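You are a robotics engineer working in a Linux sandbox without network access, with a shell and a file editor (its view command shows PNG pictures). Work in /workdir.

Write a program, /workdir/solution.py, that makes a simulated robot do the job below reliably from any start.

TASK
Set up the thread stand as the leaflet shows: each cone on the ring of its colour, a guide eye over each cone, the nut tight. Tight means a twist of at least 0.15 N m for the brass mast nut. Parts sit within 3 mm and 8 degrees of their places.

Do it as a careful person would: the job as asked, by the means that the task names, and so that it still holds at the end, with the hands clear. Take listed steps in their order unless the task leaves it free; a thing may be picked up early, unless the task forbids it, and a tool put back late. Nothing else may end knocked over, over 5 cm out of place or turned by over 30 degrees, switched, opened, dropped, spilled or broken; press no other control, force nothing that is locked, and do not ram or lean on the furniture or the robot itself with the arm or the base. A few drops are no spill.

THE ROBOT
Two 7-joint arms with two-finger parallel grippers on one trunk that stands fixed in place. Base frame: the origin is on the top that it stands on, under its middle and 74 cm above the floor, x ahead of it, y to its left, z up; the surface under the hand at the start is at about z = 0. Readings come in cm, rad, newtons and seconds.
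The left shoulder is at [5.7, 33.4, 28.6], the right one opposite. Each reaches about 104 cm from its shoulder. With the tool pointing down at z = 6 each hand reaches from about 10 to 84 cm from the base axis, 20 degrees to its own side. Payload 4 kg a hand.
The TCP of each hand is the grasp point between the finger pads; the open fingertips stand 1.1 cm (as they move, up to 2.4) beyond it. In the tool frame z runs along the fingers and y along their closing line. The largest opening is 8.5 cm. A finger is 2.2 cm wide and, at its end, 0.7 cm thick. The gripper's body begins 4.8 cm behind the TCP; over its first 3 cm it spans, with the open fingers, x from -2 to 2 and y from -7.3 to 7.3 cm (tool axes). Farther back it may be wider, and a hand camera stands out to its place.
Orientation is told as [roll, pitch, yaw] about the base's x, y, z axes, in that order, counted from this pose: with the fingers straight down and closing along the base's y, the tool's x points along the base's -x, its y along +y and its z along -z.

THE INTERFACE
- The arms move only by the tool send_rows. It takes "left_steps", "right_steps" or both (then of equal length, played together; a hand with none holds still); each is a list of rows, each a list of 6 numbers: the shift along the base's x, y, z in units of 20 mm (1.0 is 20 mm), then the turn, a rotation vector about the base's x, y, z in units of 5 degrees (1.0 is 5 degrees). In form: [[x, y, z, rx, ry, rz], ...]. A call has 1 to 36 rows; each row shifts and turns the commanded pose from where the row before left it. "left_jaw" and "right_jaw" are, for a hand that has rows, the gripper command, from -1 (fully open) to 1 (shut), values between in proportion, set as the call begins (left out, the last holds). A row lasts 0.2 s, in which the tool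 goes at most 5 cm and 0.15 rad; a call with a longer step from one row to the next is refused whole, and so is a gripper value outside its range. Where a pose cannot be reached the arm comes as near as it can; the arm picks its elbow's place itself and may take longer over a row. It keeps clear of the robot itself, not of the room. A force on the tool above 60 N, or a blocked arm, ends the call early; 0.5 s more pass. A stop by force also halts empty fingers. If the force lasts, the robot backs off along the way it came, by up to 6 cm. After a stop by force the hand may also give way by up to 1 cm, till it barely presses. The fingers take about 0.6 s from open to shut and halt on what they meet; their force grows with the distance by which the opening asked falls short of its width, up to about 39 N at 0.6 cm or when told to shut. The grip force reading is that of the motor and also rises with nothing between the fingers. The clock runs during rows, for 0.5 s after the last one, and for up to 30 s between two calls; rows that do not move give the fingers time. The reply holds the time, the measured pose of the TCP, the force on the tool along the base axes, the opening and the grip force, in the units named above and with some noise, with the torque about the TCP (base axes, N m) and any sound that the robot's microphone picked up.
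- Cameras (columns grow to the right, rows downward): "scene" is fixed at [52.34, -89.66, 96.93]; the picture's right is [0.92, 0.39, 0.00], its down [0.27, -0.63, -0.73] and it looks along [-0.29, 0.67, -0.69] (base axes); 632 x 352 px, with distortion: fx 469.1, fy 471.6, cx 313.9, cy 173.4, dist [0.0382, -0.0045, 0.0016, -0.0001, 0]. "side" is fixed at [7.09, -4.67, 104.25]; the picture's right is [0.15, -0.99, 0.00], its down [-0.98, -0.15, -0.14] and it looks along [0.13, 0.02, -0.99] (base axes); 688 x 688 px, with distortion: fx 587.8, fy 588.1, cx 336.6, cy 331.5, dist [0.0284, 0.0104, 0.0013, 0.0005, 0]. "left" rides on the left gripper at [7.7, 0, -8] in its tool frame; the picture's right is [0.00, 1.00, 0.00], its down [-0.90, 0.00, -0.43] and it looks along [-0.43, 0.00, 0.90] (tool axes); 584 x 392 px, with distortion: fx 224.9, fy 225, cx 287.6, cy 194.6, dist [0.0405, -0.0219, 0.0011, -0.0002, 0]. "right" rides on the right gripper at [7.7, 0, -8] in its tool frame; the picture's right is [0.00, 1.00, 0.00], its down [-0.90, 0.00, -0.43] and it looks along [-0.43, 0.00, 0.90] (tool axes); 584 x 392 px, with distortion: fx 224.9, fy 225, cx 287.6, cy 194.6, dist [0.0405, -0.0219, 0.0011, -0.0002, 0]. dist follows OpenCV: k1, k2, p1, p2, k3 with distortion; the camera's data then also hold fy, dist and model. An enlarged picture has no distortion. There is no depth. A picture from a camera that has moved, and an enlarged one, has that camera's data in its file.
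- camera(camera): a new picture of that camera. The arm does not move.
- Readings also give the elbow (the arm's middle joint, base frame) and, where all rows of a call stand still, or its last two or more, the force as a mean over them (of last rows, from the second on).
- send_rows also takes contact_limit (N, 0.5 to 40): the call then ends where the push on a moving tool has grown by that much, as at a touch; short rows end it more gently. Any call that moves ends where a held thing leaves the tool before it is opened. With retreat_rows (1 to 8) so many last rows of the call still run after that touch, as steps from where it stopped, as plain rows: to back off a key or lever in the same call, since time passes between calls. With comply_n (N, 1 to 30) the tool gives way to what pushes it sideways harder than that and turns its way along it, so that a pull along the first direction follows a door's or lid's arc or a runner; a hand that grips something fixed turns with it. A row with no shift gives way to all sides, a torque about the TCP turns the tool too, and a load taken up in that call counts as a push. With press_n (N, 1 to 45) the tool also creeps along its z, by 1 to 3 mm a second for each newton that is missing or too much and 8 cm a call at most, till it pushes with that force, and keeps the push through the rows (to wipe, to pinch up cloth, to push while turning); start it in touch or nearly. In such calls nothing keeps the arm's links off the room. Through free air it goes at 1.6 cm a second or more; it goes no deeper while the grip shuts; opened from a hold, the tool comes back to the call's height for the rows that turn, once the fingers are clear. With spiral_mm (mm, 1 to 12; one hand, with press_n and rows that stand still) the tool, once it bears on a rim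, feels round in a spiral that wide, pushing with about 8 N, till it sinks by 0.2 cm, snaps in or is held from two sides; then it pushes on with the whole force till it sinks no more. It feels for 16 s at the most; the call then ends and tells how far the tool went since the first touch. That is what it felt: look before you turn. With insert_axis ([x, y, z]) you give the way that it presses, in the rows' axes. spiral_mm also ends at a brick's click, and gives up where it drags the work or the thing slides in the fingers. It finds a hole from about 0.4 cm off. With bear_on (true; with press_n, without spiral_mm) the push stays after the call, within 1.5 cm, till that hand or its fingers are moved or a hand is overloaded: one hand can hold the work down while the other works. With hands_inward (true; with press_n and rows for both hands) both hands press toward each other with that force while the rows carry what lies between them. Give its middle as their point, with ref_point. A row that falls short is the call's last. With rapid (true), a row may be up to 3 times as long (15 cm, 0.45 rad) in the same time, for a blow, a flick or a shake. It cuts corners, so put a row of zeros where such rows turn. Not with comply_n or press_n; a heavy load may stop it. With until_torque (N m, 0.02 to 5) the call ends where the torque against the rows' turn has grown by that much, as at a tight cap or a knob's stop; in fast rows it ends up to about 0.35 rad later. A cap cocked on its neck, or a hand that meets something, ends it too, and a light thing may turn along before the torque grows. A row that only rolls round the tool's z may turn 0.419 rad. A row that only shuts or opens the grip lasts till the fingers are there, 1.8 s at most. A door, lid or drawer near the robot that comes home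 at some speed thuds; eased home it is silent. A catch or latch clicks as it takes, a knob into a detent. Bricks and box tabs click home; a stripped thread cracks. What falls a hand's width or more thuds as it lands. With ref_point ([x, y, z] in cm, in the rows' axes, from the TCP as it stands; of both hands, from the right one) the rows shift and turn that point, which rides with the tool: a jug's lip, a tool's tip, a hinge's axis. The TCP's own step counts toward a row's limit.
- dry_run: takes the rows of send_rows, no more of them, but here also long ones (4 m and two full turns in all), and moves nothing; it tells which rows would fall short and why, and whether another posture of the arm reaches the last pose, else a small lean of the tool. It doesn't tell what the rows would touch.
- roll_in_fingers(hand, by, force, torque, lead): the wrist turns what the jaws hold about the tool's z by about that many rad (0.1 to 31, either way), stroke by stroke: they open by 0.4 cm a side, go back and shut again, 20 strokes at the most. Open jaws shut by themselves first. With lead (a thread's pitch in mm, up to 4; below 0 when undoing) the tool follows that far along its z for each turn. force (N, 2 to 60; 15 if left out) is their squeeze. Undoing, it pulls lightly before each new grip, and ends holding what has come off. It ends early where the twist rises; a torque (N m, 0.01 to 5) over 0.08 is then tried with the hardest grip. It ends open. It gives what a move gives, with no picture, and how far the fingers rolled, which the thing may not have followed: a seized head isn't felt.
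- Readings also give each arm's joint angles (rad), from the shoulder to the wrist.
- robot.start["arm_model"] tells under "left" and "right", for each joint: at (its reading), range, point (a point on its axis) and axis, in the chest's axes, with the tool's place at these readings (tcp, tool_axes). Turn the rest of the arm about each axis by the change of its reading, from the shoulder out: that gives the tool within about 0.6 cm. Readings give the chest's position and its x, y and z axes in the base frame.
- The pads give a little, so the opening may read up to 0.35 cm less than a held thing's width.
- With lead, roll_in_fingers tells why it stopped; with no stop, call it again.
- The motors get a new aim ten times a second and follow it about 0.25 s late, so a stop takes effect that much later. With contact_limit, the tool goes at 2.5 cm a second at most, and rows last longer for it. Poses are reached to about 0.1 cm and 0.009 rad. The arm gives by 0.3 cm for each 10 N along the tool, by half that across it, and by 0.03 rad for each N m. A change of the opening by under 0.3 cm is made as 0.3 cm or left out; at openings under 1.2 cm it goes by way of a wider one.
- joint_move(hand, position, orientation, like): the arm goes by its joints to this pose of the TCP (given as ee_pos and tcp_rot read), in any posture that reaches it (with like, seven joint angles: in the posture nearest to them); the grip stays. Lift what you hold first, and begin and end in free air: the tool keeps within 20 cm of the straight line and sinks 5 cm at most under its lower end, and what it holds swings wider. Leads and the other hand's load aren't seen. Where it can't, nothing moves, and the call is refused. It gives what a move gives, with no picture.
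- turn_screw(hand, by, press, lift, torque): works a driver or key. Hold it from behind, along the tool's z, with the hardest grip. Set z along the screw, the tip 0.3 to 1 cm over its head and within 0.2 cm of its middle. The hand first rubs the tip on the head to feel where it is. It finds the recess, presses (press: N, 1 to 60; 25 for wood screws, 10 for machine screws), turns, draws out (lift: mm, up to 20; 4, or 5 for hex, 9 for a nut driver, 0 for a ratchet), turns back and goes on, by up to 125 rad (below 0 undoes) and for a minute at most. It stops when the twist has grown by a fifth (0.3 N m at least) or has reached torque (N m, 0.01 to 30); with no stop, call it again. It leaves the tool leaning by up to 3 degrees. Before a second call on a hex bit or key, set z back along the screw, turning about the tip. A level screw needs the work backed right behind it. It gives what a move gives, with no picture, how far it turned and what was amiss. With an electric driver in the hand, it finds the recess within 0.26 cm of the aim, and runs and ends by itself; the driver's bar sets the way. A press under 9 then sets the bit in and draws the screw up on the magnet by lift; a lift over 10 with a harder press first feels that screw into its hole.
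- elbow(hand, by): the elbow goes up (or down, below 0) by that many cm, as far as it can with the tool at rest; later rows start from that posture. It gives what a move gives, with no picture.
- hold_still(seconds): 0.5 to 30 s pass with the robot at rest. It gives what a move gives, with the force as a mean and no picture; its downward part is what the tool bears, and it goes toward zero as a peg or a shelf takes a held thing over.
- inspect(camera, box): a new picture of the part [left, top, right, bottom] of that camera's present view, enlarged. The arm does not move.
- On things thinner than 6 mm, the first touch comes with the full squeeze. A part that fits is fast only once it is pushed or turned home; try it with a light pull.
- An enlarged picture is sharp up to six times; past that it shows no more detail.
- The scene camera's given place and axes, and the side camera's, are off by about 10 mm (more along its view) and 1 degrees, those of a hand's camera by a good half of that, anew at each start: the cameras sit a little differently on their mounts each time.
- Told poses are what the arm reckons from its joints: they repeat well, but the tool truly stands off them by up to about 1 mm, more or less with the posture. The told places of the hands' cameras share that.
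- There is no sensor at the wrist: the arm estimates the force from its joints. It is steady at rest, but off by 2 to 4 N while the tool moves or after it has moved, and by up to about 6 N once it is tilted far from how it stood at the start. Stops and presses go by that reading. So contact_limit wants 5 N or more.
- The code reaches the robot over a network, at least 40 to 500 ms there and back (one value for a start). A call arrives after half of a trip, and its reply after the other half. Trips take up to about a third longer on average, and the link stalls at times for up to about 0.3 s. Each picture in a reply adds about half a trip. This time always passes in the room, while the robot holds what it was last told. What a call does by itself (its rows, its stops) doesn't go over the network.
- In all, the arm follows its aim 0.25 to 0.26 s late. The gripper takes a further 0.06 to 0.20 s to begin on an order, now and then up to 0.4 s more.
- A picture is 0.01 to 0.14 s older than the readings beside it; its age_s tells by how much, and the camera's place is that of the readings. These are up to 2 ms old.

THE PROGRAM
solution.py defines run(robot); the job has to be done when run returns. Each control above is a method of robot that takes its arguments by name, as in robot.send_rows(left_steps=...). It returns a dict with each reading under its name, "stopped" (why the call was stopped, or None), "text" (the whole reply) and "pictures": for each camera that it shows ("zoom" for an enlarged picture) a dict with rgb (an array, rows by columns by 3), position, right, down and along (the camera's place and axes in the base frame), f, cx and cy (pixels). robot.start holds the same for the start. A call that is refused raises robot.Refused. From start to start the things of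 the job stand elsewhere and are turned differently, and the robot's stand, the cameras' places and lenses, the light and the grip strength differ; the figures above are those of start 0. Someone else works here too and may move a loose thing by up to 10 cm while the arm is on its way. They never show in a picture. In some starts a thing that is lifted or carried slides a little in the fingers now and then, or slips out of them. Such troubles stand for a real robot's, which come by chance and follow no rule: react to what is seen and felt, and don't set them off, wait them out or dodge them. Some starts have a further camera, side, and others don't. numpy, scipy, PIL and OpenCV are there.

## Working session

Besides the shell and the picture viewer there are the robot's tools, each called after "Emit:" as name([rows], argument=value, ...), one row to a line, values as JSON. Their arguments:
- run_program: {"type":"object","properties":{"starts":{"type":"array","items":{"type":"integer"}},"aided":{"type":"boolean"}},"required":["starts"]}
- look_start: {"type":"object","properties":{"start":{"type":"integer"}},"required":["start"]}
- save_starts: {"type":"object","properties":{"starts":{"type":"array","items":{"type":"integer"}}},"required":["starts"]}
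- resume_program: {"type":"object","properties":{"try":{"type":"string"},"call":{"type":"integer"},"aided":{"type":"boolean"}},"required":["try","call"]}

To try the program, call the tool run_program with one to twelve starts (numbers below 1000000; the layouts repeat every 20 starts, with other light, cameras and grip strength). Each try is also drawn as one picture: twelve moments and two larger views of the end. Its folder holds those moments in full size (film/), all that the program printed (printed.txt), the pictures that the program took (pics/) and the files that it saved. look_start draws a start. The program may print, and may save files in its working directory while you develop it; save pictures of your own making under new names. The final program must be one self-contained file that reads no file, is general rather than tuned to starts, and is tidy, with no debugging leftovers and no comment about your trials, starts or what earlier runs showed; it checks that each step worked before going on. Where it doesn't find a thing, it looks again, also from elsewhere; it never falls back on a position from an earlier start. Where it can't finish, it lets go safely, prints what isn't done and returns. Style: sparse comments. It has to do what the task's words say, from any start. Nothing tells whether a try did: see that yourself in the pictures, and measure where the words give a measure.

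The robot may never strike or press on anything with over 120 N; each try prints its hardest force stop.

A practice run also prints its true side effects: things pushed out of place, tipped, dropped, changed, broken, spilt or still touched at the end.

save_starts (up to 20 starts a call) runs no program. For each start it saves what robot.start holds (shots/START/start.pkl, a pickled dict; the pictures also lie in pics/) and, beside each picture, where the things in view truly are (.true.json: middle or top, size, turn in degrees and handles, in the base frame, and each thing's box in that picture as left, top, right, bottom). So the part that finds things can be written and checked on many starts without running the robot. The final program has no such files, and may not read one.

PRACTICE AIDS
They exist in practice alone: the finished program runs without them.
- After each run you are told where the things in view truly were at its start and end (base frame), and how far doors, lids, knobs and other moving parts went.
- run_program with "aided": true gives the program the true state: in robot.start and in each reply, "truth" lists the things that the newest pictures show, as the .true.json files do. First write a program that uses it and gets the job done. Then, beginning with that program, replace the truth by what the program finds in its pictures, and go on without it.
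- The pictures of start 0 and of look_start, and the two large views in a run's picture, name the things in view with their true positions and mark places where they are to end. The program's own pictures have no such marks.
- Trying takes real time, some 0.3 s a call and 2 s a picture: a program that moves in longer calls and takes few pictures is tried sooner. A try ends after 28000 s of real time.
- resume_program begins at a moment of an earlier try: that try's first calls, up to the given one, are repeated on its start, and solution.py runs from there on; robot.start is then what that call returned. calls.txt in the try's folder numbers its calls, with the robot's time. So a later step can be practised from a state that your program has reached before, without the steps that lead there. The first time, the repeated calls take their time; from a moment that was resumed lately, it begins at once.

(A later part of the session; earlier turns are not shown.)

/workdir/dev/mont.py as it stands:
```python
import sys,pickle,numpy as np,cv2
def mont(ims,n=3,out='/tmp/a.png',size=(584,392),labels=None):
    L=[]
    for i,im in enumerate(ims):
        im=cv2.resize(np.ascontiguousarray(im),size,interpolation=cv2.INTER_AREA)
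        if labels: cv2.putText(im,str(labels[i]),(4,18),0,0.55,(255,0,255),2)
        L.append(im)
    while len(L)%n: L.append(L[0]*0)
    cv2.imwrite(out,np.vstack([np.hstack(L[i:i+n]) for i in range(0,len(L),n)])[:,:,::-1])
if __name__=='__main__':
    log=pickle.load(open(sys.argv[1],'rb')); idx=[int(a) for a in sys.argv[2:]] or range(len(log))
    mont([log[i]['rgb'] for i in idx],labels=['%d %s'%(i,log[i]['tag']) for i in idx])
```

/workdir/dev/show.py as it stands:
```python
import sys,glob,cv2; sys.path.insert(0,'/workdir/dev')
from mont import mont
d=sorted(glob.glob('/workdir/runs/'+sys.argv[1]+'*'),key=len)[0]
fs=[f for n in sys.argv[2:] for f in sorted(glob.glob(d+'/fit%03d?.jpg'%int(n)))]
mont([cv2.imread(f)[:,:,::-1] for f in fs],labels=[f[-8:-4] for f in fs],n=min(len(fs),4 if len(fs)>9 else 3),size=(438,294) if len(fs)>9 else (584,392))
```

```bash
cd /workdir/dev/src; cat i_job.py y_dbg.py z_exp.py; cat ../build.py ../log.sh
```

```text
# The job

ATTEMPTS = 7
NUT_TORQUE, NUT_LEAD = 0.22, 1.0
NUT_START = 2.3


@dataclass(eq=False)
class Step:
    """A part, the kind of thing that takes it, its seat in that thing's frame, and how far it slides on."""
    kind: str
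    host: str
    seat: np.ndarray
    entry: float
    colour: str = ""
    part: Thing = None

    def __str__(self):
        return f"{self.colour} {self.kind}".strip()


class Job(Handler):
    def __init__(self, robot):
        super().__init__(robot)
        self.steps = [Step("washer", "base", pin + DISC_TOP * UP, 4.0) for pin in PINS]
        self.steps += [Step("holder", "base", pin + 2.2 * UP, 3.2) for pin in PINS]
        self.steps += [Step("cone", "base", pin + 2.2 * UP, 3.4) for pin in PINS]
        self.steps += [Step("mast", "base", SOCKET_FLOOR * UP, SOCKET_TOP - SOCKET_FLOOR),
                       Step("guide", "mast", MAST_SHOULDER * UP, MAST_LENGTH - MAST_SHOULDER),
                       Step("nut", "guide", NUT_START * UP, MAST_LENGTH - MAST_SHOULDER - NUT_START)]
        self.tight = self.square = False

    def fitted(self, kind):
        return self.base if kind == "base" else next(step.part for step in self.steps if step.kind == kind)

    def loose(self, kind, colour=""):
        return [thing for thing in self.all_of(kind) if thing not in self.riders and colour in ("", thing.colour)]

    def missing(self):
        wanted = [(step.kind, step.colour) for step in self.steps if not step.part]
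        short = {kind for kind, colour in wanted if len(self.loose(kind, colour)) < wanted.count((kind, colour))}
        return sorted("block" if kind == "mast" else kind for kind in short)

    def undone(self):
        return ([f"fitting the {step}" for step in self.steps if not step.part] + ["tightening the nut"] * (not self.tight)
                + ["setting the guide's eyes over the cones"] * (not self.square))

    def scan_for_missing(self, arm):
        """Scan from where the arm is; tells whether all parts are known now."""
        self.scan(arm, sorted({*self.missing(), "cone"}))
        if not self.all_of("mast"):
            self.things += [Thing("mast", block.place + MAST_FOOT_IN_BLOCK * UP) for block in self.all_of("block")[:1]]
        return not self.missing()

    def search(self):
        return any(self.scan_for_missing(arm) for arm in self.lookouts(self.base.place))

    def first_glance(self):
        bases = [base for picture in self.rig.robot.start["pictures"].values() for base in find_bases(View(picture))]
        if bases:
            best = max(bases, key=lambda base: base.score)
            self.move_base(best.place, best.yaw)
            self.base_in_doubt = False
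        self.find_leaflets(self.base.place)

    def get_ready(self):
        if self.base_in_doubt:
            self.find_base()
        arm = min(self.arms, key=lambda arm: apart(arm.shoulder, self.base.place))
        self.use(arm)
        view = arm.look_at(circle(self.base.place, DISC_RADIUS), 1.0)
        colours = [ring_colour(view, self.base.place + self.base.axes @ pin + DISC_TOP * UP) for pin in PINS]
        dbg("rings", colours)
        if sorted(colours) != sorted(RING_COLOURS):
            self.base_in_doubt = True
            raise Trouble("the rings' colours could not be told")
        for step, colour in zip((step for step in self.steps if step.kind == "cone"), colours):
            step.colour = colour
        self.search()
        self.find_leaflets(self.base.place)
        return True

    def take_stock(self, step):
        """Find again what has been moved or lost."""
        if self.base_in_doubt:
            self.find_base()
        while self.last_seen:
            arm = self.look_round(self.last_seen.pop())
            if arm:
                self.scan_for_missing(arm)
        if not self.loose(step.kind, step.colour):
            self.search()
        if not self.loose(step.kind, step.colour):
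            raise Trouble(f"no {step} was found")
        if step.kind == "mast":
            mast = self.loose("mast")[0]
            arms = sorted(self.arms, key=lambda arm: apart(arm.shoulder, mast.place) + 15 * (arm in self.resting))
            if not any(self.use(arm) or self.look_down_on(arm, mast) and self.measure(arm, mast, 1.2) for arm in arms):
                self.lose(mast)

    def sight_seat(self, arm, step):
        """The seat as the camera of the carrying hand sees it."""
        host = self.fitted(step.host)
        frame = self.fit(arm, host, 0.5, 0.2 * (step.host == "base")) or self.fit(arm, host, 2.5, 0.2)
        if not frame:
            return None
        self.move_base(self.base.place + frame.place - host.place, frame.yaw if host is self.base else self.base.yaw)
        host.yaw = frame.yaw
        return Thing(step.kind, frame.points(step.seat[None])[0], frame.yaw, step.colour)

    def insert(self, arm, step):
        """Put the held part on its seat, over which it hangs; gives the seat."""
        if step.host != "base":
            self.look_down_on(arm, self.fitted("mast"), load_balls(step.kind, 4), arm.pose[3:4], arm.pose[4])
        seat = self.sight_seat(arm, step)
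        if not seat:
            self.base_in_doubt = True
            raise Trouble(f"the {step.host} is not where it was")
        self.confirm_hold(arm)
        pose = self.pose_for(arm, seat)
        arm.slide(np.r_[pose[:2], arm.pose[2], pose[3:]])
        for attempt in range(3):
            if not arm.slide(raised(pose, step.entry + 1.0), **({} if attempt else {"contact_limit": TOUCH})):
                self.check_hold(arm)
                raise Trouble(f"the {step} met something on its way")
            if step.host == "base":
                seat = self.sight_seat(arm, step) or seat
            self.confirm_hold(arm)
            pose = self.pose_for(arm, seat)
            arm.slide(raised(pose, step.entry + 0.4), 0.3)
            arm.slide(raised(pose, -0.3), 0.25, contact_limit=TOUCH)
            self.check_hold(arm)
            if attempt and self.held.place[2] > seat.place[2] + 0.25:
                arm.feel_down(3, 8)
                self.check_hold(arm)
            dbg("  inserted: short %.2f" % (self.held.place[2] - seat.place[2]), "F", arm.read("contact_force"))
            if self.held.place[2] < seat.place[2] + 0.25:
                return seat
            PEEK(self, arm, "stuck")
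            arm.shift_to(pose[2] + step.entry + 1.0, 0.5)
        raise Trouble(f"the {step} does not go on")

    def confirm_hold(self, arm):
        self.check_hold(arm)
        if not self.measure_hold(arm):
            raise Trouble(f"the {self.held.kind} does not sit right in the fingers")

    def is_seated(self, arm, thing):
        for turn in (None, 0.0, 1.5, -1.5):
            if turn is None or self.look_down_on(arm, thing, yaws=arm.pose[3] + turn + np.array([0, 0.5, -0.5])):
                frame = self.fit(arm, thing, 0.5, 0.3)
                if frame and np.abs(frame.place - thing.place).max() < 0.3:
                    return True
        return False

    def fit_part(self, step):
        STATE(self, step)
        self.take_stock(step)
        host, leans = self.fitted(step.host), LEANS if step.host == "base" else LEANS[:1]
        seat = Thing(step.kind, host.place + host.axes @ step.seat, host.yaw, step.colour)
        options = [(thing, self.transfers(thing, seat, leans)) for thing in self.loose(step.kind, step.colour)]
        thing, ways = min(options, key=lambda option: option[1][0][0] if option[1] else np.inf)
        if not ways or ways[0][0] > 12:
            for spot in self.free_spots(thing)[:25]:
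                first, second = self.transfers(thing, spot), self.transfers(spot, seat, leans)
                if first and second and (not ways or first[0][0] + second[0][0] + 3 < ways[0][0]):
                    self.put_aside(self.pick(thing, first), [spot])
                    return False
        arm = self.pick(thing, ways)
        if not self.carry(arm, seat):
            raise Trouble(f"the {arm.name} arm does not get the {step} to its seat")
        seat = self.insert(arm, step)
        thing.place, thing.yaw = seat.place, seat.yaw
        if step.kind == "nut":
            self.held = None
        else:
            self.let_go(arm)
            if not self.is_seated(arm, thing):
                self.lose(thing, "does not sit in its place")
        step.part = thing
        self.riders.append(thing)
        return True

    def tighten(self):
        """Run the nut down and tighten it; the hand is at the nut."""
        STATE(self, "tighten")
        arm, nut = self.arm, self.fitted("nut")
        for _ in range(6):
            reply = self.rig.call("roll_in_fingers", hand=arm.name, by=31, force=20, torque=NUT_TORQUE, lead=NUT_LEAD)
            dbg("  roll", arm.place, arm.read("tcp_rot"), reply["text"][reply["text"].find("fingers rolled"):].replace("\n", "; "))
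            arm.resync()
            PEEK(self, arm, "rolled")
            if "torque asked" in (reply["stopped"] or ""):
                self.tight = True
                break
        nut.place = self.fitted("guide").place + KINDS["guide"].height * UP
        self.back_out()
        self.tight = self.tight and self.is_seated(arm, nut)
        return True

    def square_up(self):
        """Tightening turns mast and guide to the end of their play: turn them back by the guide's hub."""
        STATE(self, "square up")
        arm, guide = self.arm, self.fitted("guide")
        if not (self.look_down_on(arm, guide) and self.measure(arm, guide, 0.6)):
            raise Trouble("the guide was not seen on the mast")
        error = wrap(guide.yaw - self.base.yaw, THIRD)
        dbg("  guide is off by %.1f deg" % np.degrees(error))
        self.square = abs(error) < np.radians(2.2)
        if self.square:
            return True
        costs = self.stance_costs(arm, guide, 0, [self.fitted("mast"), self.fitted("nut")])
        costs += np.abs(wrap(guide.yaw + YAWS - arm.pose[3]))
        _, _, yaw = self.hover_over(guide, [(0, arm, 0, guide.yaw + YAWS[k]) for k in best_apart(costs, 3)])
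        grip = grip_poses("guide", guide.place, [yaw], 0)[0]
        if not arm.slide(grip, contact_limit=TOUCH):
            raise Trouble("the hand met something on its way to the guide")
        arm.set_jaws(KINDS["guide"].width - 0.3)
        arm.follow(grip - np.linspace(0, 0.85 * error, 5)[1:, None] * np.eye(5)[3])
        arm.set_jaws(KINDS["guide"].width + SPARE_OPENING)
        self.back_out()
        return False

    def recover(self):
        """Get the hand up and empty."""
        if self.arm:
            self.back_out()
        if self.held:
            self.put_aside(self.arm, self.free_spots(self.held))

    def keep_at(self, action, *arguments):
        """Repeat an action until it tells that it is done."""
        for _ in range(ATTEMPTS):
            try:
                self.recover()
                if action(*arguments):
                    return
            except Trouble as trouble:
                dbg("TROUBLE", trouble)
                print(f"Trying again: {trouble}.")
        raise Trouble("too many attempts failed")

    def clear_hands(self):
        for arm in self.arms:
            self.rest(arm)
        return True


def run(robot):
    job = Job(SPY(robot))
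    try:
        RESTORE(job) or job.first_glance()
        RESTORED() or job.keep_at(job.get_ready)
        for step in job.steps:
            if not step.part:
                job.keep_at(job.fit_part, step)
        job.tighten()
        job.keep_at(job.square_up)
    except Trouble as trouble:
        print(f"Giving up: {trouble}.")
    try:
        job.keep_at(job.clear_hands)
    except Trouble:
        print("The hands could not be got clear.")
    print("Not done: " + ", ".join(job.undone()) + "." if job.undone() else "The thread stand is set up.")
    dbg("END", job.undone(), job.rig.readings["t"], FINAL(job))




import pickle, time, builtins, traceback
_LOG = open("dbg.txt", "w")
_ST = dict(truth=[], n=0, calls=0, t0=time.time())
def dbg(*a):
    builtins.print(*[np.array2string(np.asarray(x, float), precision=2, suppress_small=True, separator=",", max_line_width=999).replace(" ", "") if isinstance(x, np.ndarray) else x for x in a], file=_LOG, flush=True)
KEEP = False
def FEAT(*a): pass
def SPY(robot):
    class Rec:
        Refused = robot.Refused; start = robot.start
        def __getattr__(s, k):
            def f(**kw):
                _ST["calls"] += 1
                r = getattr(robot, k)(**kw)
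                if r.get("truth") and r.get("pictures"): _ST["truth"] = r["truth"]; _watch(r)
                _ST["last"] = r
                return r
            return f
    _ST["truth"] = _ST["first"] = robot.start.get("truth") or []
    _ST["known"] = [(t["name"], t["centre"]) for t in _ST["first"]]
    return Rec()
def _watch(r):
    for t in r["truth"]:
        c = np.array(t["centre"])
        if any(t["name"].endswith(v) for v in _NAMES.values()) and not any(n == t["name"] and np.linalg.norm(c - p) < 0.5 for n, p in _ST["known"]):
            if c[2] - t["size"][2] / 2 < 1.0 or t["tilt"] > 8: dbg("TRUTH new place", t["name"], c, "tilt", t["tilt"], "yaw", t["yaw"], "c%d" % _ST["calls"])
            _ST["known"].append((t["name"], c))
def FINAL(job): return ""
_NAMES = {'washer': 'felt washer', 'holder': 'cone holder', 'cone': 'thread cone', 'guide': 'thread guide', 'nut': 'brass mast nut', 'block': 'mast block', 'base': 'stand base', 'mast': 'stand mast'}
def TRUE(thing, frame):
    tag = "#%d c%d" % (_ST["n"], _ST["calls"])
    ts = [t for t in _ST["truth"] if t["name"].endswith(_NAMES[thing.kind])]
    if not ts: return tag
    mid = frame.points(np.array([[0, 0, {"base": 2.7}.get(thing.kind, KINDS[thing.kind].height / 2)]]))[0]
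    t = min(ts, key=lambda t: np.linalg.norm(mid - t["centre"]))
    return tag + " true-err " + str(np.round(mid - t["centre"], 2).tolist()) + (" %.1f" % np.degrees(wrap(frame.yaw - np.radians(t["yaw"] + 90), KINDS[thing.kind].period)) if KINDS[thing.kind].period else "")
def TRUE_LEAFLET(l):
    ts = [t for t in _ST["first"] + _ST["truth"] if t["name"] == "leaflet"]
    if not ts: return ""
    t = min(ts, key=lambda t: apart(t["centre"], l)); yaw = np.radians(t["yaw"] + 90); c = np.array(t["centre"]) - 9.65 * heading(yaw)
    return "true-err " + str(np.round(np.array(l) - [c[0], c[1], yaw], 2).tolist())
def SHOW(views, visible, fitted, edges):
    _ST["n"] += 1
    pickle.dump(dict(views=[dict({k: x for k, x in vars(v).items() if k != "rgb"}, png=cv2.imencode(".png", v.rgb.round().astype(np.uint8))[1]) for v in views], place=fitted.place, axes=fitted.axes, rows=visible, match=fitted.match), open("fit%03d.pkl" % _ST["n"], "wb")) if KEEP else None
    for i, (v, rows, (pts, px, n)) in enumerate(zip(views, visible, edges)):
        im = v.rgb.clip(0, 255).astype(np.uint8).copy()
        for u in v.project(fitted.points(rows[:, :3])): cv2.circle(im, tuple(np.round(u * 16).astype(int)), 18, (0, 120, 255), -1, cv2.LINE_AA, 4)
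        uv = v.project(fitted.points(pts))
        for u, r in zip(uv, ((uv - px) * n).sum(1)): cv2.circle(im, tuple(np.round(u * 16).astype(int)), 20, (0, 255, 0) if abs(r) < 1.2 else (255, 0, 0), -1, cv2.LINE_AA, 4)
        cv2.imwrite("fit%03d%s.jpg" % (_ST["n"], "ab"[i]), im[:, :, ::-1])
def PEEK(job, arm, tag):
    _ST["n"] += 1
    v = arm.look_at(arm.place + 2 * arm.axes[:, 2], 5)
    cv2.imwrite("fit%03da.jpg" % _ST["n"], v.rgb.clip(0, 255).astype(np.uint8)[:, :, ::-1])
    dbg("  peek", tag, "#%d c%d" % (_ST["n"], _ST["calls"]), [(t["name"][-6:], t["centre"], t["yaw"]) for t in _ST["truth"] if apart(t["centre"], arm.place) < 3])
def DROP(job, arm, thing):
    dbg("DROP", thing.kind, arm.place, _ST["last"]["text"][-300:])
    for k in range(2):
        _ST["n"] += 1
        v = arm.picture() if k == 0 else View(job.rig.call("camera", camera="scene")["pictures"]["scene"])
        cv2.imwrite("fit%03da.jpg" % _ST["n"], v.rgb.clip(0, 255).astype(np.uint8)[:, :, ::-1]); dbg("  picture #%d" % _ST["n"])

_SAVED = None
def _plain(t): return None if t is None else dict(vars(t))
def STATE(job, step):
    dbg("STEP", str(step), job.rig.readings["t"], "c%d" % _ST["calls"], "real %.0f" % (time.time() - _ST["t0"]))
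    idx = lambda t: job.things.index(t) if t in job.things else None
    pickle.dump(dict(things=[_plain(t) for t in job.things], base=idx(job.base), parts=[(idx(s.part), s.colour) for s in job.steps], leaflets=job.leaflets, extra={k: getattr(job, k) for k in ("way_out", "vacated", "last_seen", "tight", "base_in_doubt")}, arm=job.arm.name, calls=_ST["calls"],
                     arms=[(a.mount, a.calibrated, a.aim, a.aim_axes, a in job.resting, {k: v for k, v in a.lens.items() if k != "rgb"}) for a in job.arms]), open("state%d.pkl" % _ST["calls"], "wb"))
def RESTORED(): return bool(_SAVED)
def RESTORE(job):
    if not _SAVED: return False
    import base64
    d = pickle.loads(base64.b64decode(_SAVED))
    job.things = [Thing(**t) for t in d["things"]]; job.base = job.things[d["base"]]; job.leaflets = d["leaflets"]; _ST["calls"] = d["calls"]
    for s, (i, c) in zip(job.steps, d["parts"]): s.part, s.colour = None if i is None else job.things[i], c
    for a, (m, c, aim, ax, r, lens) in zip(job.arms, d["arms"]):
        a.mount, a.calibrated, a.aim, a.aim_axes, a.lens = m, c, aim, ax, dict(lens, rgb=np.zeros((392, 584, 3)))
        if r: job.resting.add(a)
        if a.name == d["arm"]: job.arm = a
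    vars(job).update(d["extra"]); job.riders = [s.part for s in job.steps if s.part]
    return True

def run(robot):
    job = Job(SPY(robot))
    job.first_glance(); job.keep_at(job.get_ready)
    step = job.steps[0]; seat = Thing("washer", job.base.place + job.base.axes @ step.seat, job.base.yaw)
    thing, ways = min([(t, job.transfers(t, seat)) for t in job.loose("washer")], key=lambda o: o[1][0][0] if o[1] else 99)
    arm, lean, yaw = job.hover_over(thing, ways)
    job.measure(arm, thing, 1.5)
    grip = grip_poses("washer", thing.place, [yaw], lean)[0]
    arm.slide(raised(grip, 3.5), contact_limit=7)
    for rep in range(5):
        for ask, tips in ((4.85, 0.18), (4.5, 0.2), (4.2, 0.25), (4.7, 0.1)):
            if not job.measure(arm, thing, 1.5):
                job.things.remove(thing); job.scan_for_missing(job.look_round(thing.place))
                thing, ways = min([(t, job.transfers(t, seat)) for t in job.loose("washer")], key=lambda o: o[1][0][0] if o[1] else 99)
                arm, lean, yaw = job.hover_over(thing, ways); job.measure(arm, thing, 1.5)
            KINDS["washer"].tips = tips
            grip = grip_poses("washer", thing.place, [yaw], lean)[0]
            arm.slide(raised(grip, 2)); arm.slide(grip, contact_limit=7)
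            arm.set_jaws(ask); f1 = arm.emptied; o1 = arm.opening, float(arm.read("grasp_force"))
            arm.follow([arm.pose] * 3); o2 = arm.opening, float(arm.read("grasp_force")); arm.emptied = False
            job.held, job.lean = thing, lean
            job.hold = Frame((thing.place - arm.place) @ arm.axes, arm.axes.T @ turn_matrix(yaw * UP)); job.hold.axes[:, 1] *= ask / 5.4
            arm.shift_to(grip[2] + 3.5, 0.9); o3 = arm.opening, float(arm.read("grasp_force"))
            ok = job.measure_hold(arm)
            dbg("EXP", ask, tips, f1, o1, o2, o3, arm.emptied, ok, "sq %.2f" % (np.linalg.norm(job.hold.axes[:, 1]) * 5.4))
            if ok: arm.slide(grip, 0.9)
            job.held = None; arm.set_jaws(7.0); arm.shift_to(grip[2] + 3.5)
    job.back_out()
    for step, (ask, tips) in zip(job.steps, ((4.5, 0.2), (4.2, 0.25), (4.7, 0.15))):
        KINDS["washer"].tips, KINDS["washer"].squeeze = tips, 5.4 - ask
        dbg("EXP insert", ask)
        job.keep_at(job.fit_part, step)
import glob,os,re,sys
final='final' in sys.argv
fs=sorted(glob.glob('/workdir/dev/src/*.py'))
code=''.join(open(f).read() for f in fs if not (final and os.path.basename(f).startswith(('y_','z_'))))
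if final:
    code=''.join(l for l in code.splitlines(True) if not re.match(r'\s*(dbg|FEAT|SHOW|PEEK|DROP|STATE)\(',l)).replace('SPY(robot)','robot').replace('RESTORE(job) or ','').replace('RESTORED() or ','')
if 'resume' in sys.argv:
    import base64
    f=glob.glob('/workdir/runs/%s/state%s.pkl'%tuple(sys.argv[2:4]))[0]
    code=code.replace('_SAVED = None','_SAVED = %r'%base64.b64encode(open(f,'rb').read())).replace('start["pictures"][name]\n        self.mount','start["pictures"].get(name)\n        self.mount')
compile(code,'solution.py','exec')
open('/workdir/solution.py','w').write(code); print(len(code.splitlines()),'lines')
#!/bin/bash
# log.sh run [pattern]
grep -v "move .*o [0-9.]*  $" /workdir/runs/$1*/dbg.txt | grep -v "force on the tool changed" | cut -c1-${W:-200}
```

```bash
cd /workdir; mv dev/src/z_exp.py dev/z_exp_washer.py; python3 dev/show.py 015_start0 109 110 120 121 32 49; grep -n -B12 -A3 "#109 " runs/015_start0/dbg.txt | cut -c1-220; cat dev/src/d_fit.py
```

```text
366-  fit washer  [9.36,9.93,0.] yaw 0.000 match 0.91 #106 c511 true-err [-0.04, -0.07, 0.0]
367-pick washer [9.36,9.93,0.] right [0.,277.5] cost 1.2
368-    move right [9.36,9.93,15.74,-1.44,0.] miss [-0.05,-0.02,-0.14] [-7.33,2.06,-0.11] F [0.9,0.4,1.2] o 7.04  
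369-  fit washer  [9.34,9.97,0.] yaw 0.000 match 1.00 #107 c514 true-err [-0.06, -0.03, 0.0]
370-    move right [9.34,9.97,15.74,-1.44,0.] miss [-0.,0.02,-0.05] [-5.48,3.31,-0.11] F [1.5,0.8,1.8] o 7.04  
371-    move right [9.34,9.97,4.34,-1.44,0.] miss [-0.01,0.02,-0.06] [-5.48,3.31,-0.11] F [0.8,1.1,-0.3] o 7.04  
372-  fit washer  [9.34,9.96,0.] yaw 0.000 match 1.00 #108 c517 true-err [-0.06, -0.04, 0.0]
373-    move right [9.34,9.96,2.24,-1.44,0.] miss [0.01,0.04,-0.04] [-5.48,3.31,-0.11] F [-0.3,0.1,1.] o 7.04  
374-    move right [9.35,9.97,2.23,-1.44,-0.] miss [0.,0.02,-0.01] [1.51,-3.84,-0.08] F [0.1,-1.,0.9] o 4.67 stopped in row 4 (right hand): the held thing left the tool; the commanded pose is now the measured one 
375-    move right [9.35,9.99,2.22,-1.44,-0.] miss [0.02,-0.03,0.04] [0.52,-3.97,0.] F [-0.7,-1.4,0.6] o 4.67 stopped in row 3 (right hand): the held thing left the tool; the commanded pose is now the measured one 
376-  gripped 4.67 13.2
377-    move right [9.37,9.96,5.74,-1.44,-0.] miss [0.01,0.01,-1.29] [-0.39,2.97,-0.] F [-2.2,0.6,0.5] o 4.51 stopped in row 3 (right hand): the held thing left the tool; the commanded pose is now the measured one 
378:  hold washer [0.26,0.08,-0.] [0.,0.04,-0.] sq 5.27 match 0.09 #109 c522 true-err [0.18, -0.27, 2.19]
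379-  hold washer [-0.86,-0.06,-0.96] [3.68,83.15,-0.2] sq 4.87 match 0.78 #110 c522 true-err [-0.15, 0.77, 1.23]
380-    move right [9.38,9.97,15.74,-1.44,-0.] miss [0.04,0.01,0.06] [-0.39,2.97,2.] F [-1.,0.9,0.4] o 4.51  
381-    move right [31.38,-0.16,16.79,-2.61,-0.1] miss [0.03,-0.08,0.04] [-3.48,4.02,-5.84] F [-2.1,2.1,0.3] o 4.51  
# Fitting outlines

FINEST_STEP = 0.1


@dataclass
class Frame:
    """Where an outline lies; `match` is the share of its visible edge points that the pictures bear out."""
    place: np.ndarray
    axes: np.ndarray
    match: float = 0.0

    @property
    def yaw(self):
        return float(np.arctan2(self.axes[1, 0], self.axes[0, 0]))

    def moved(self, twists, pivot=0.0):
        """Shifted, turned about the point at height `pivot`, and stretched along y, all in its own axes."""
        axes = self.axes @ turn_matrix(twists[..., 3:6]) * (1 + twists[..., None, 6:] * [0, 1, 0])
        return Frame(self.place + (twists[..., :3] + pivot * UP) @ self.axes.T - pivot * axes[..., 2], axes)

    def points(self, local):
        return self.place[..., None, :] + local @ np.swapaxes(self.axes, -1, -2)


def visible_rows(view, outline, frame, cover):
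    points, normals = frame.points(outline[:, :3]), outline[:, 6:9] @ frame.axes.T
    rays = view.place - points
    lengths = np.linalg.norm(rays, axis=1, keepdims=True)
    level = rays - np.outer(rays @ frame.axes[:, 2], frame.axes[:, 2])
    facing = np.sum(normals * level, 1) / np.maximum(np.linalg.norm(level, axis=1), 1e-6)
    shows = ((outline[:, 9] == 0) | (outline[:, 9] * facing > 0.05)) & view.inside(view.project(points), 4)
    steps = np.linspace(0, 1, 48)[:, None, None] ** 1.5 * (lengths - 4.3) + 0.3
    return outline[shows & (cover.gap(points + steps * rays / lengths).min(0) > 0)]


def outline_contrast(view, rows, frames, width):
    inside, outside = (log_colours(view, frames.points(rows[:, :3] + way * width * rows[:, 6:9])) for way in (-1, 1))
    change = np.nan_to_num(inside - outside)
    contrast = np.where(rows[:, 10] == 0, np.abs(change).max(-1), (change * rows[:, 10:11]).max(-1))
    return np.minimum(contrast, 0.5).mean(1)


def search_outline(views, visible, frame, span, pivot):
    """The frame within `span` (three shifts, three turns, a stretch) at which the outline has the most contrast."""
    offsets = np.vstack(visible)[:, :3] - pivot * UP
    levers = np.r_[1, 1, 1, [np.linalg.norm(np.cross(axis, offsets), axis=1).max() for axis in np.eye(3)], np.abs(offsets[:, 1]).max()]
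    step = FINEST_STEP
    while np.prod(2 * np.ceil(span * levers / step) + 1) > 4000:
        step *= 1.25
    counts = np.ceil(span * levers / step)
    guesses = np.array(list(product(*(np.arange(-count, count + 1) for count in counts)))) * step / levers
    nudges = np.array(list(product(*((-1, 0, 1) if count else (0,) for count in counts)))) / levers
    while True:
        frames = frame.moved(guesses, pivot)
        scores = sum(outline_contrast(view, rows[::len(rows) // 120 + 1], frames, 0.8 * step)
                     for view, rows in zip(views, visible) if len(rows))
        if step < 0.7 * FINEST_STEP:
            return frame.moved(guesses[scores.argmax()], pivot)
        step /= 2
        guesses = (guesses[np.argsort(-scores)[:8], None] + nudges * step).reshape(-1, 7)


def find_edges(view, rows, frame, window):
    """For each row the strongest edge within `window` pixels: of the clear ones the points, pixels and normals."""
    pixels, ahead, outward = (view.project(frame.points(rows[:, :3] + 0.01 * way)) for way in (0, rows[:, 3:6], rows[:, 6:9]))
    normals = (ahead - pixels)[:, ::-1] * [1, -1]
    normals *= (np.sign(np.sum(normals * (outward - pixels), 1)) / np.linalg.norm(normals, axis=1))[:, None]
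    along = normals[:, ::-1] * [1, -1]
    offsets = np.arange(-window - 1.5, window + 1.6, 0.5)
    line = pixels[:, None] + offsets[:, None] * normals[:, None]
    colours = np.mean([view.sample(line + shift * along[:, None]) for shift in (-1.5, 0, 1.5)], axis=0)
    change = np.nan_to_num(colours[:, :-4] - colours[:, 4:])
    strength = np.linalg.norm(change, axis=2) * ((change.max(2) + change.min(2)) * rows[:, 10:11] >= 0)
    peak = (strength[:, 1:-1] >= strength[:, :-2]) & (strength[:, 1:-1] > strength[:, 2:])
    best = (peak * strength[:, 1:-1] / (1 + (offsets[3:-3] / window) ** 2)).argmax(1)
    every = np.arange(len(rows))
    before, top, after = (strength[every, best + k] for k in range(3))
    found = offsets[best + 3] + 0.25 * np.clip((before - after) / np.minimum(before - 2 * top + after, -1e-6), -1, 1)
    clear = peak[every, best] & (top > 2.5 + 0.04 * np.nan_to_num(colours[every, best + 3]).mean(1))
    return rows[clear, :3], (pixels + found[:, None] * normals)[clear], normals[clear]


def edge_misses(views, edges, frame):
    return np.concatenate([np.sum((view.project(frame.points(points)) - pixels) * normals, 1)
                           for view, (points, pixels, normals) in zip(views, edges)])


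def soften(misses, softness):
    """Residuals in which stray edges count little, and many edge points as a few dozen."""
    return np.sign(misses) * np.sqrt(np.log1p((misses / softness) ** 2) * 40 / max(len(misses), 40))


def refine_outline(views, visible, frame, freedom, pivot):
    basis = np.diag(freedom)[freedom > 0]
    sharpness = np.mean([view.pixels_per_cm(frame.place + pivot * UP) for view in views])
    shares = np.zeros(len(basis))
    for reach in (0.1, 0.05, 0.025, 0):
        window = np.ceil(max(reach * sharpness, 3))
        edges = [find_edges(view, rows, frame.moved(shares @ basis, pivot), window) for view, rows in zip(views, visible)]
        shares = least_squares(lambda trial: np.r_[soften(edge_misses(views, edges, frame.moved(trial @ basis, pivot)), window / 4), trial],
                               shares, max_nfev=15).x
    fitted = frame.moved(shares @ basis, pivot)
    close = np.abs(edge_misses(views, edges, fitted)) < 0.8 + 0.012 * sharpness
    fitted.match = close.sum() / sum(len(rows) for rows in visible)
    SHOW(views, visible, fitted, edges)
    return fitted


def fit_mount(views, edges, frame):
    """The base's frame and the camera's mount that agree best with edges found in several views, and the miss in pixels."""
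    def misses(values):
        return edge_misses([view.remount(values[3:]) for view in views], edges, frame.moved(values[:3] @ np.eye(7)[[0, 1, 5]]))

    values = least_squares(lambda trial: np.r_[misses(trial), trial[3:] / ([1.0] * 3 + [0.015] * 3)], np.zeros(9), loss="soft_l1").x
    return frame.moved(values[:3] @ np.eye(7)[[0, 1, 5]]), values[3:], float(np.median(np.abs(misses(values))))


def fit_outline(views, outline, frame, span, freedom, cover, pivot=0.0):
    """Search within `span`, then fit to the edges; `freedom` tells how far each shift and turn is likely to go."""
    for stage, limits in ((search_outline, span), (refine_outline, freedom)):
        visible = [visible_rows(view, outline, frame, cover) for view in views]
        if len(visible[0]) < 16:
            return Frame(frame.place, frame.axes)
        frame = stage(views, visible, frame, np.r_[limits, 0.0][:7], pivot)
    return frame
```

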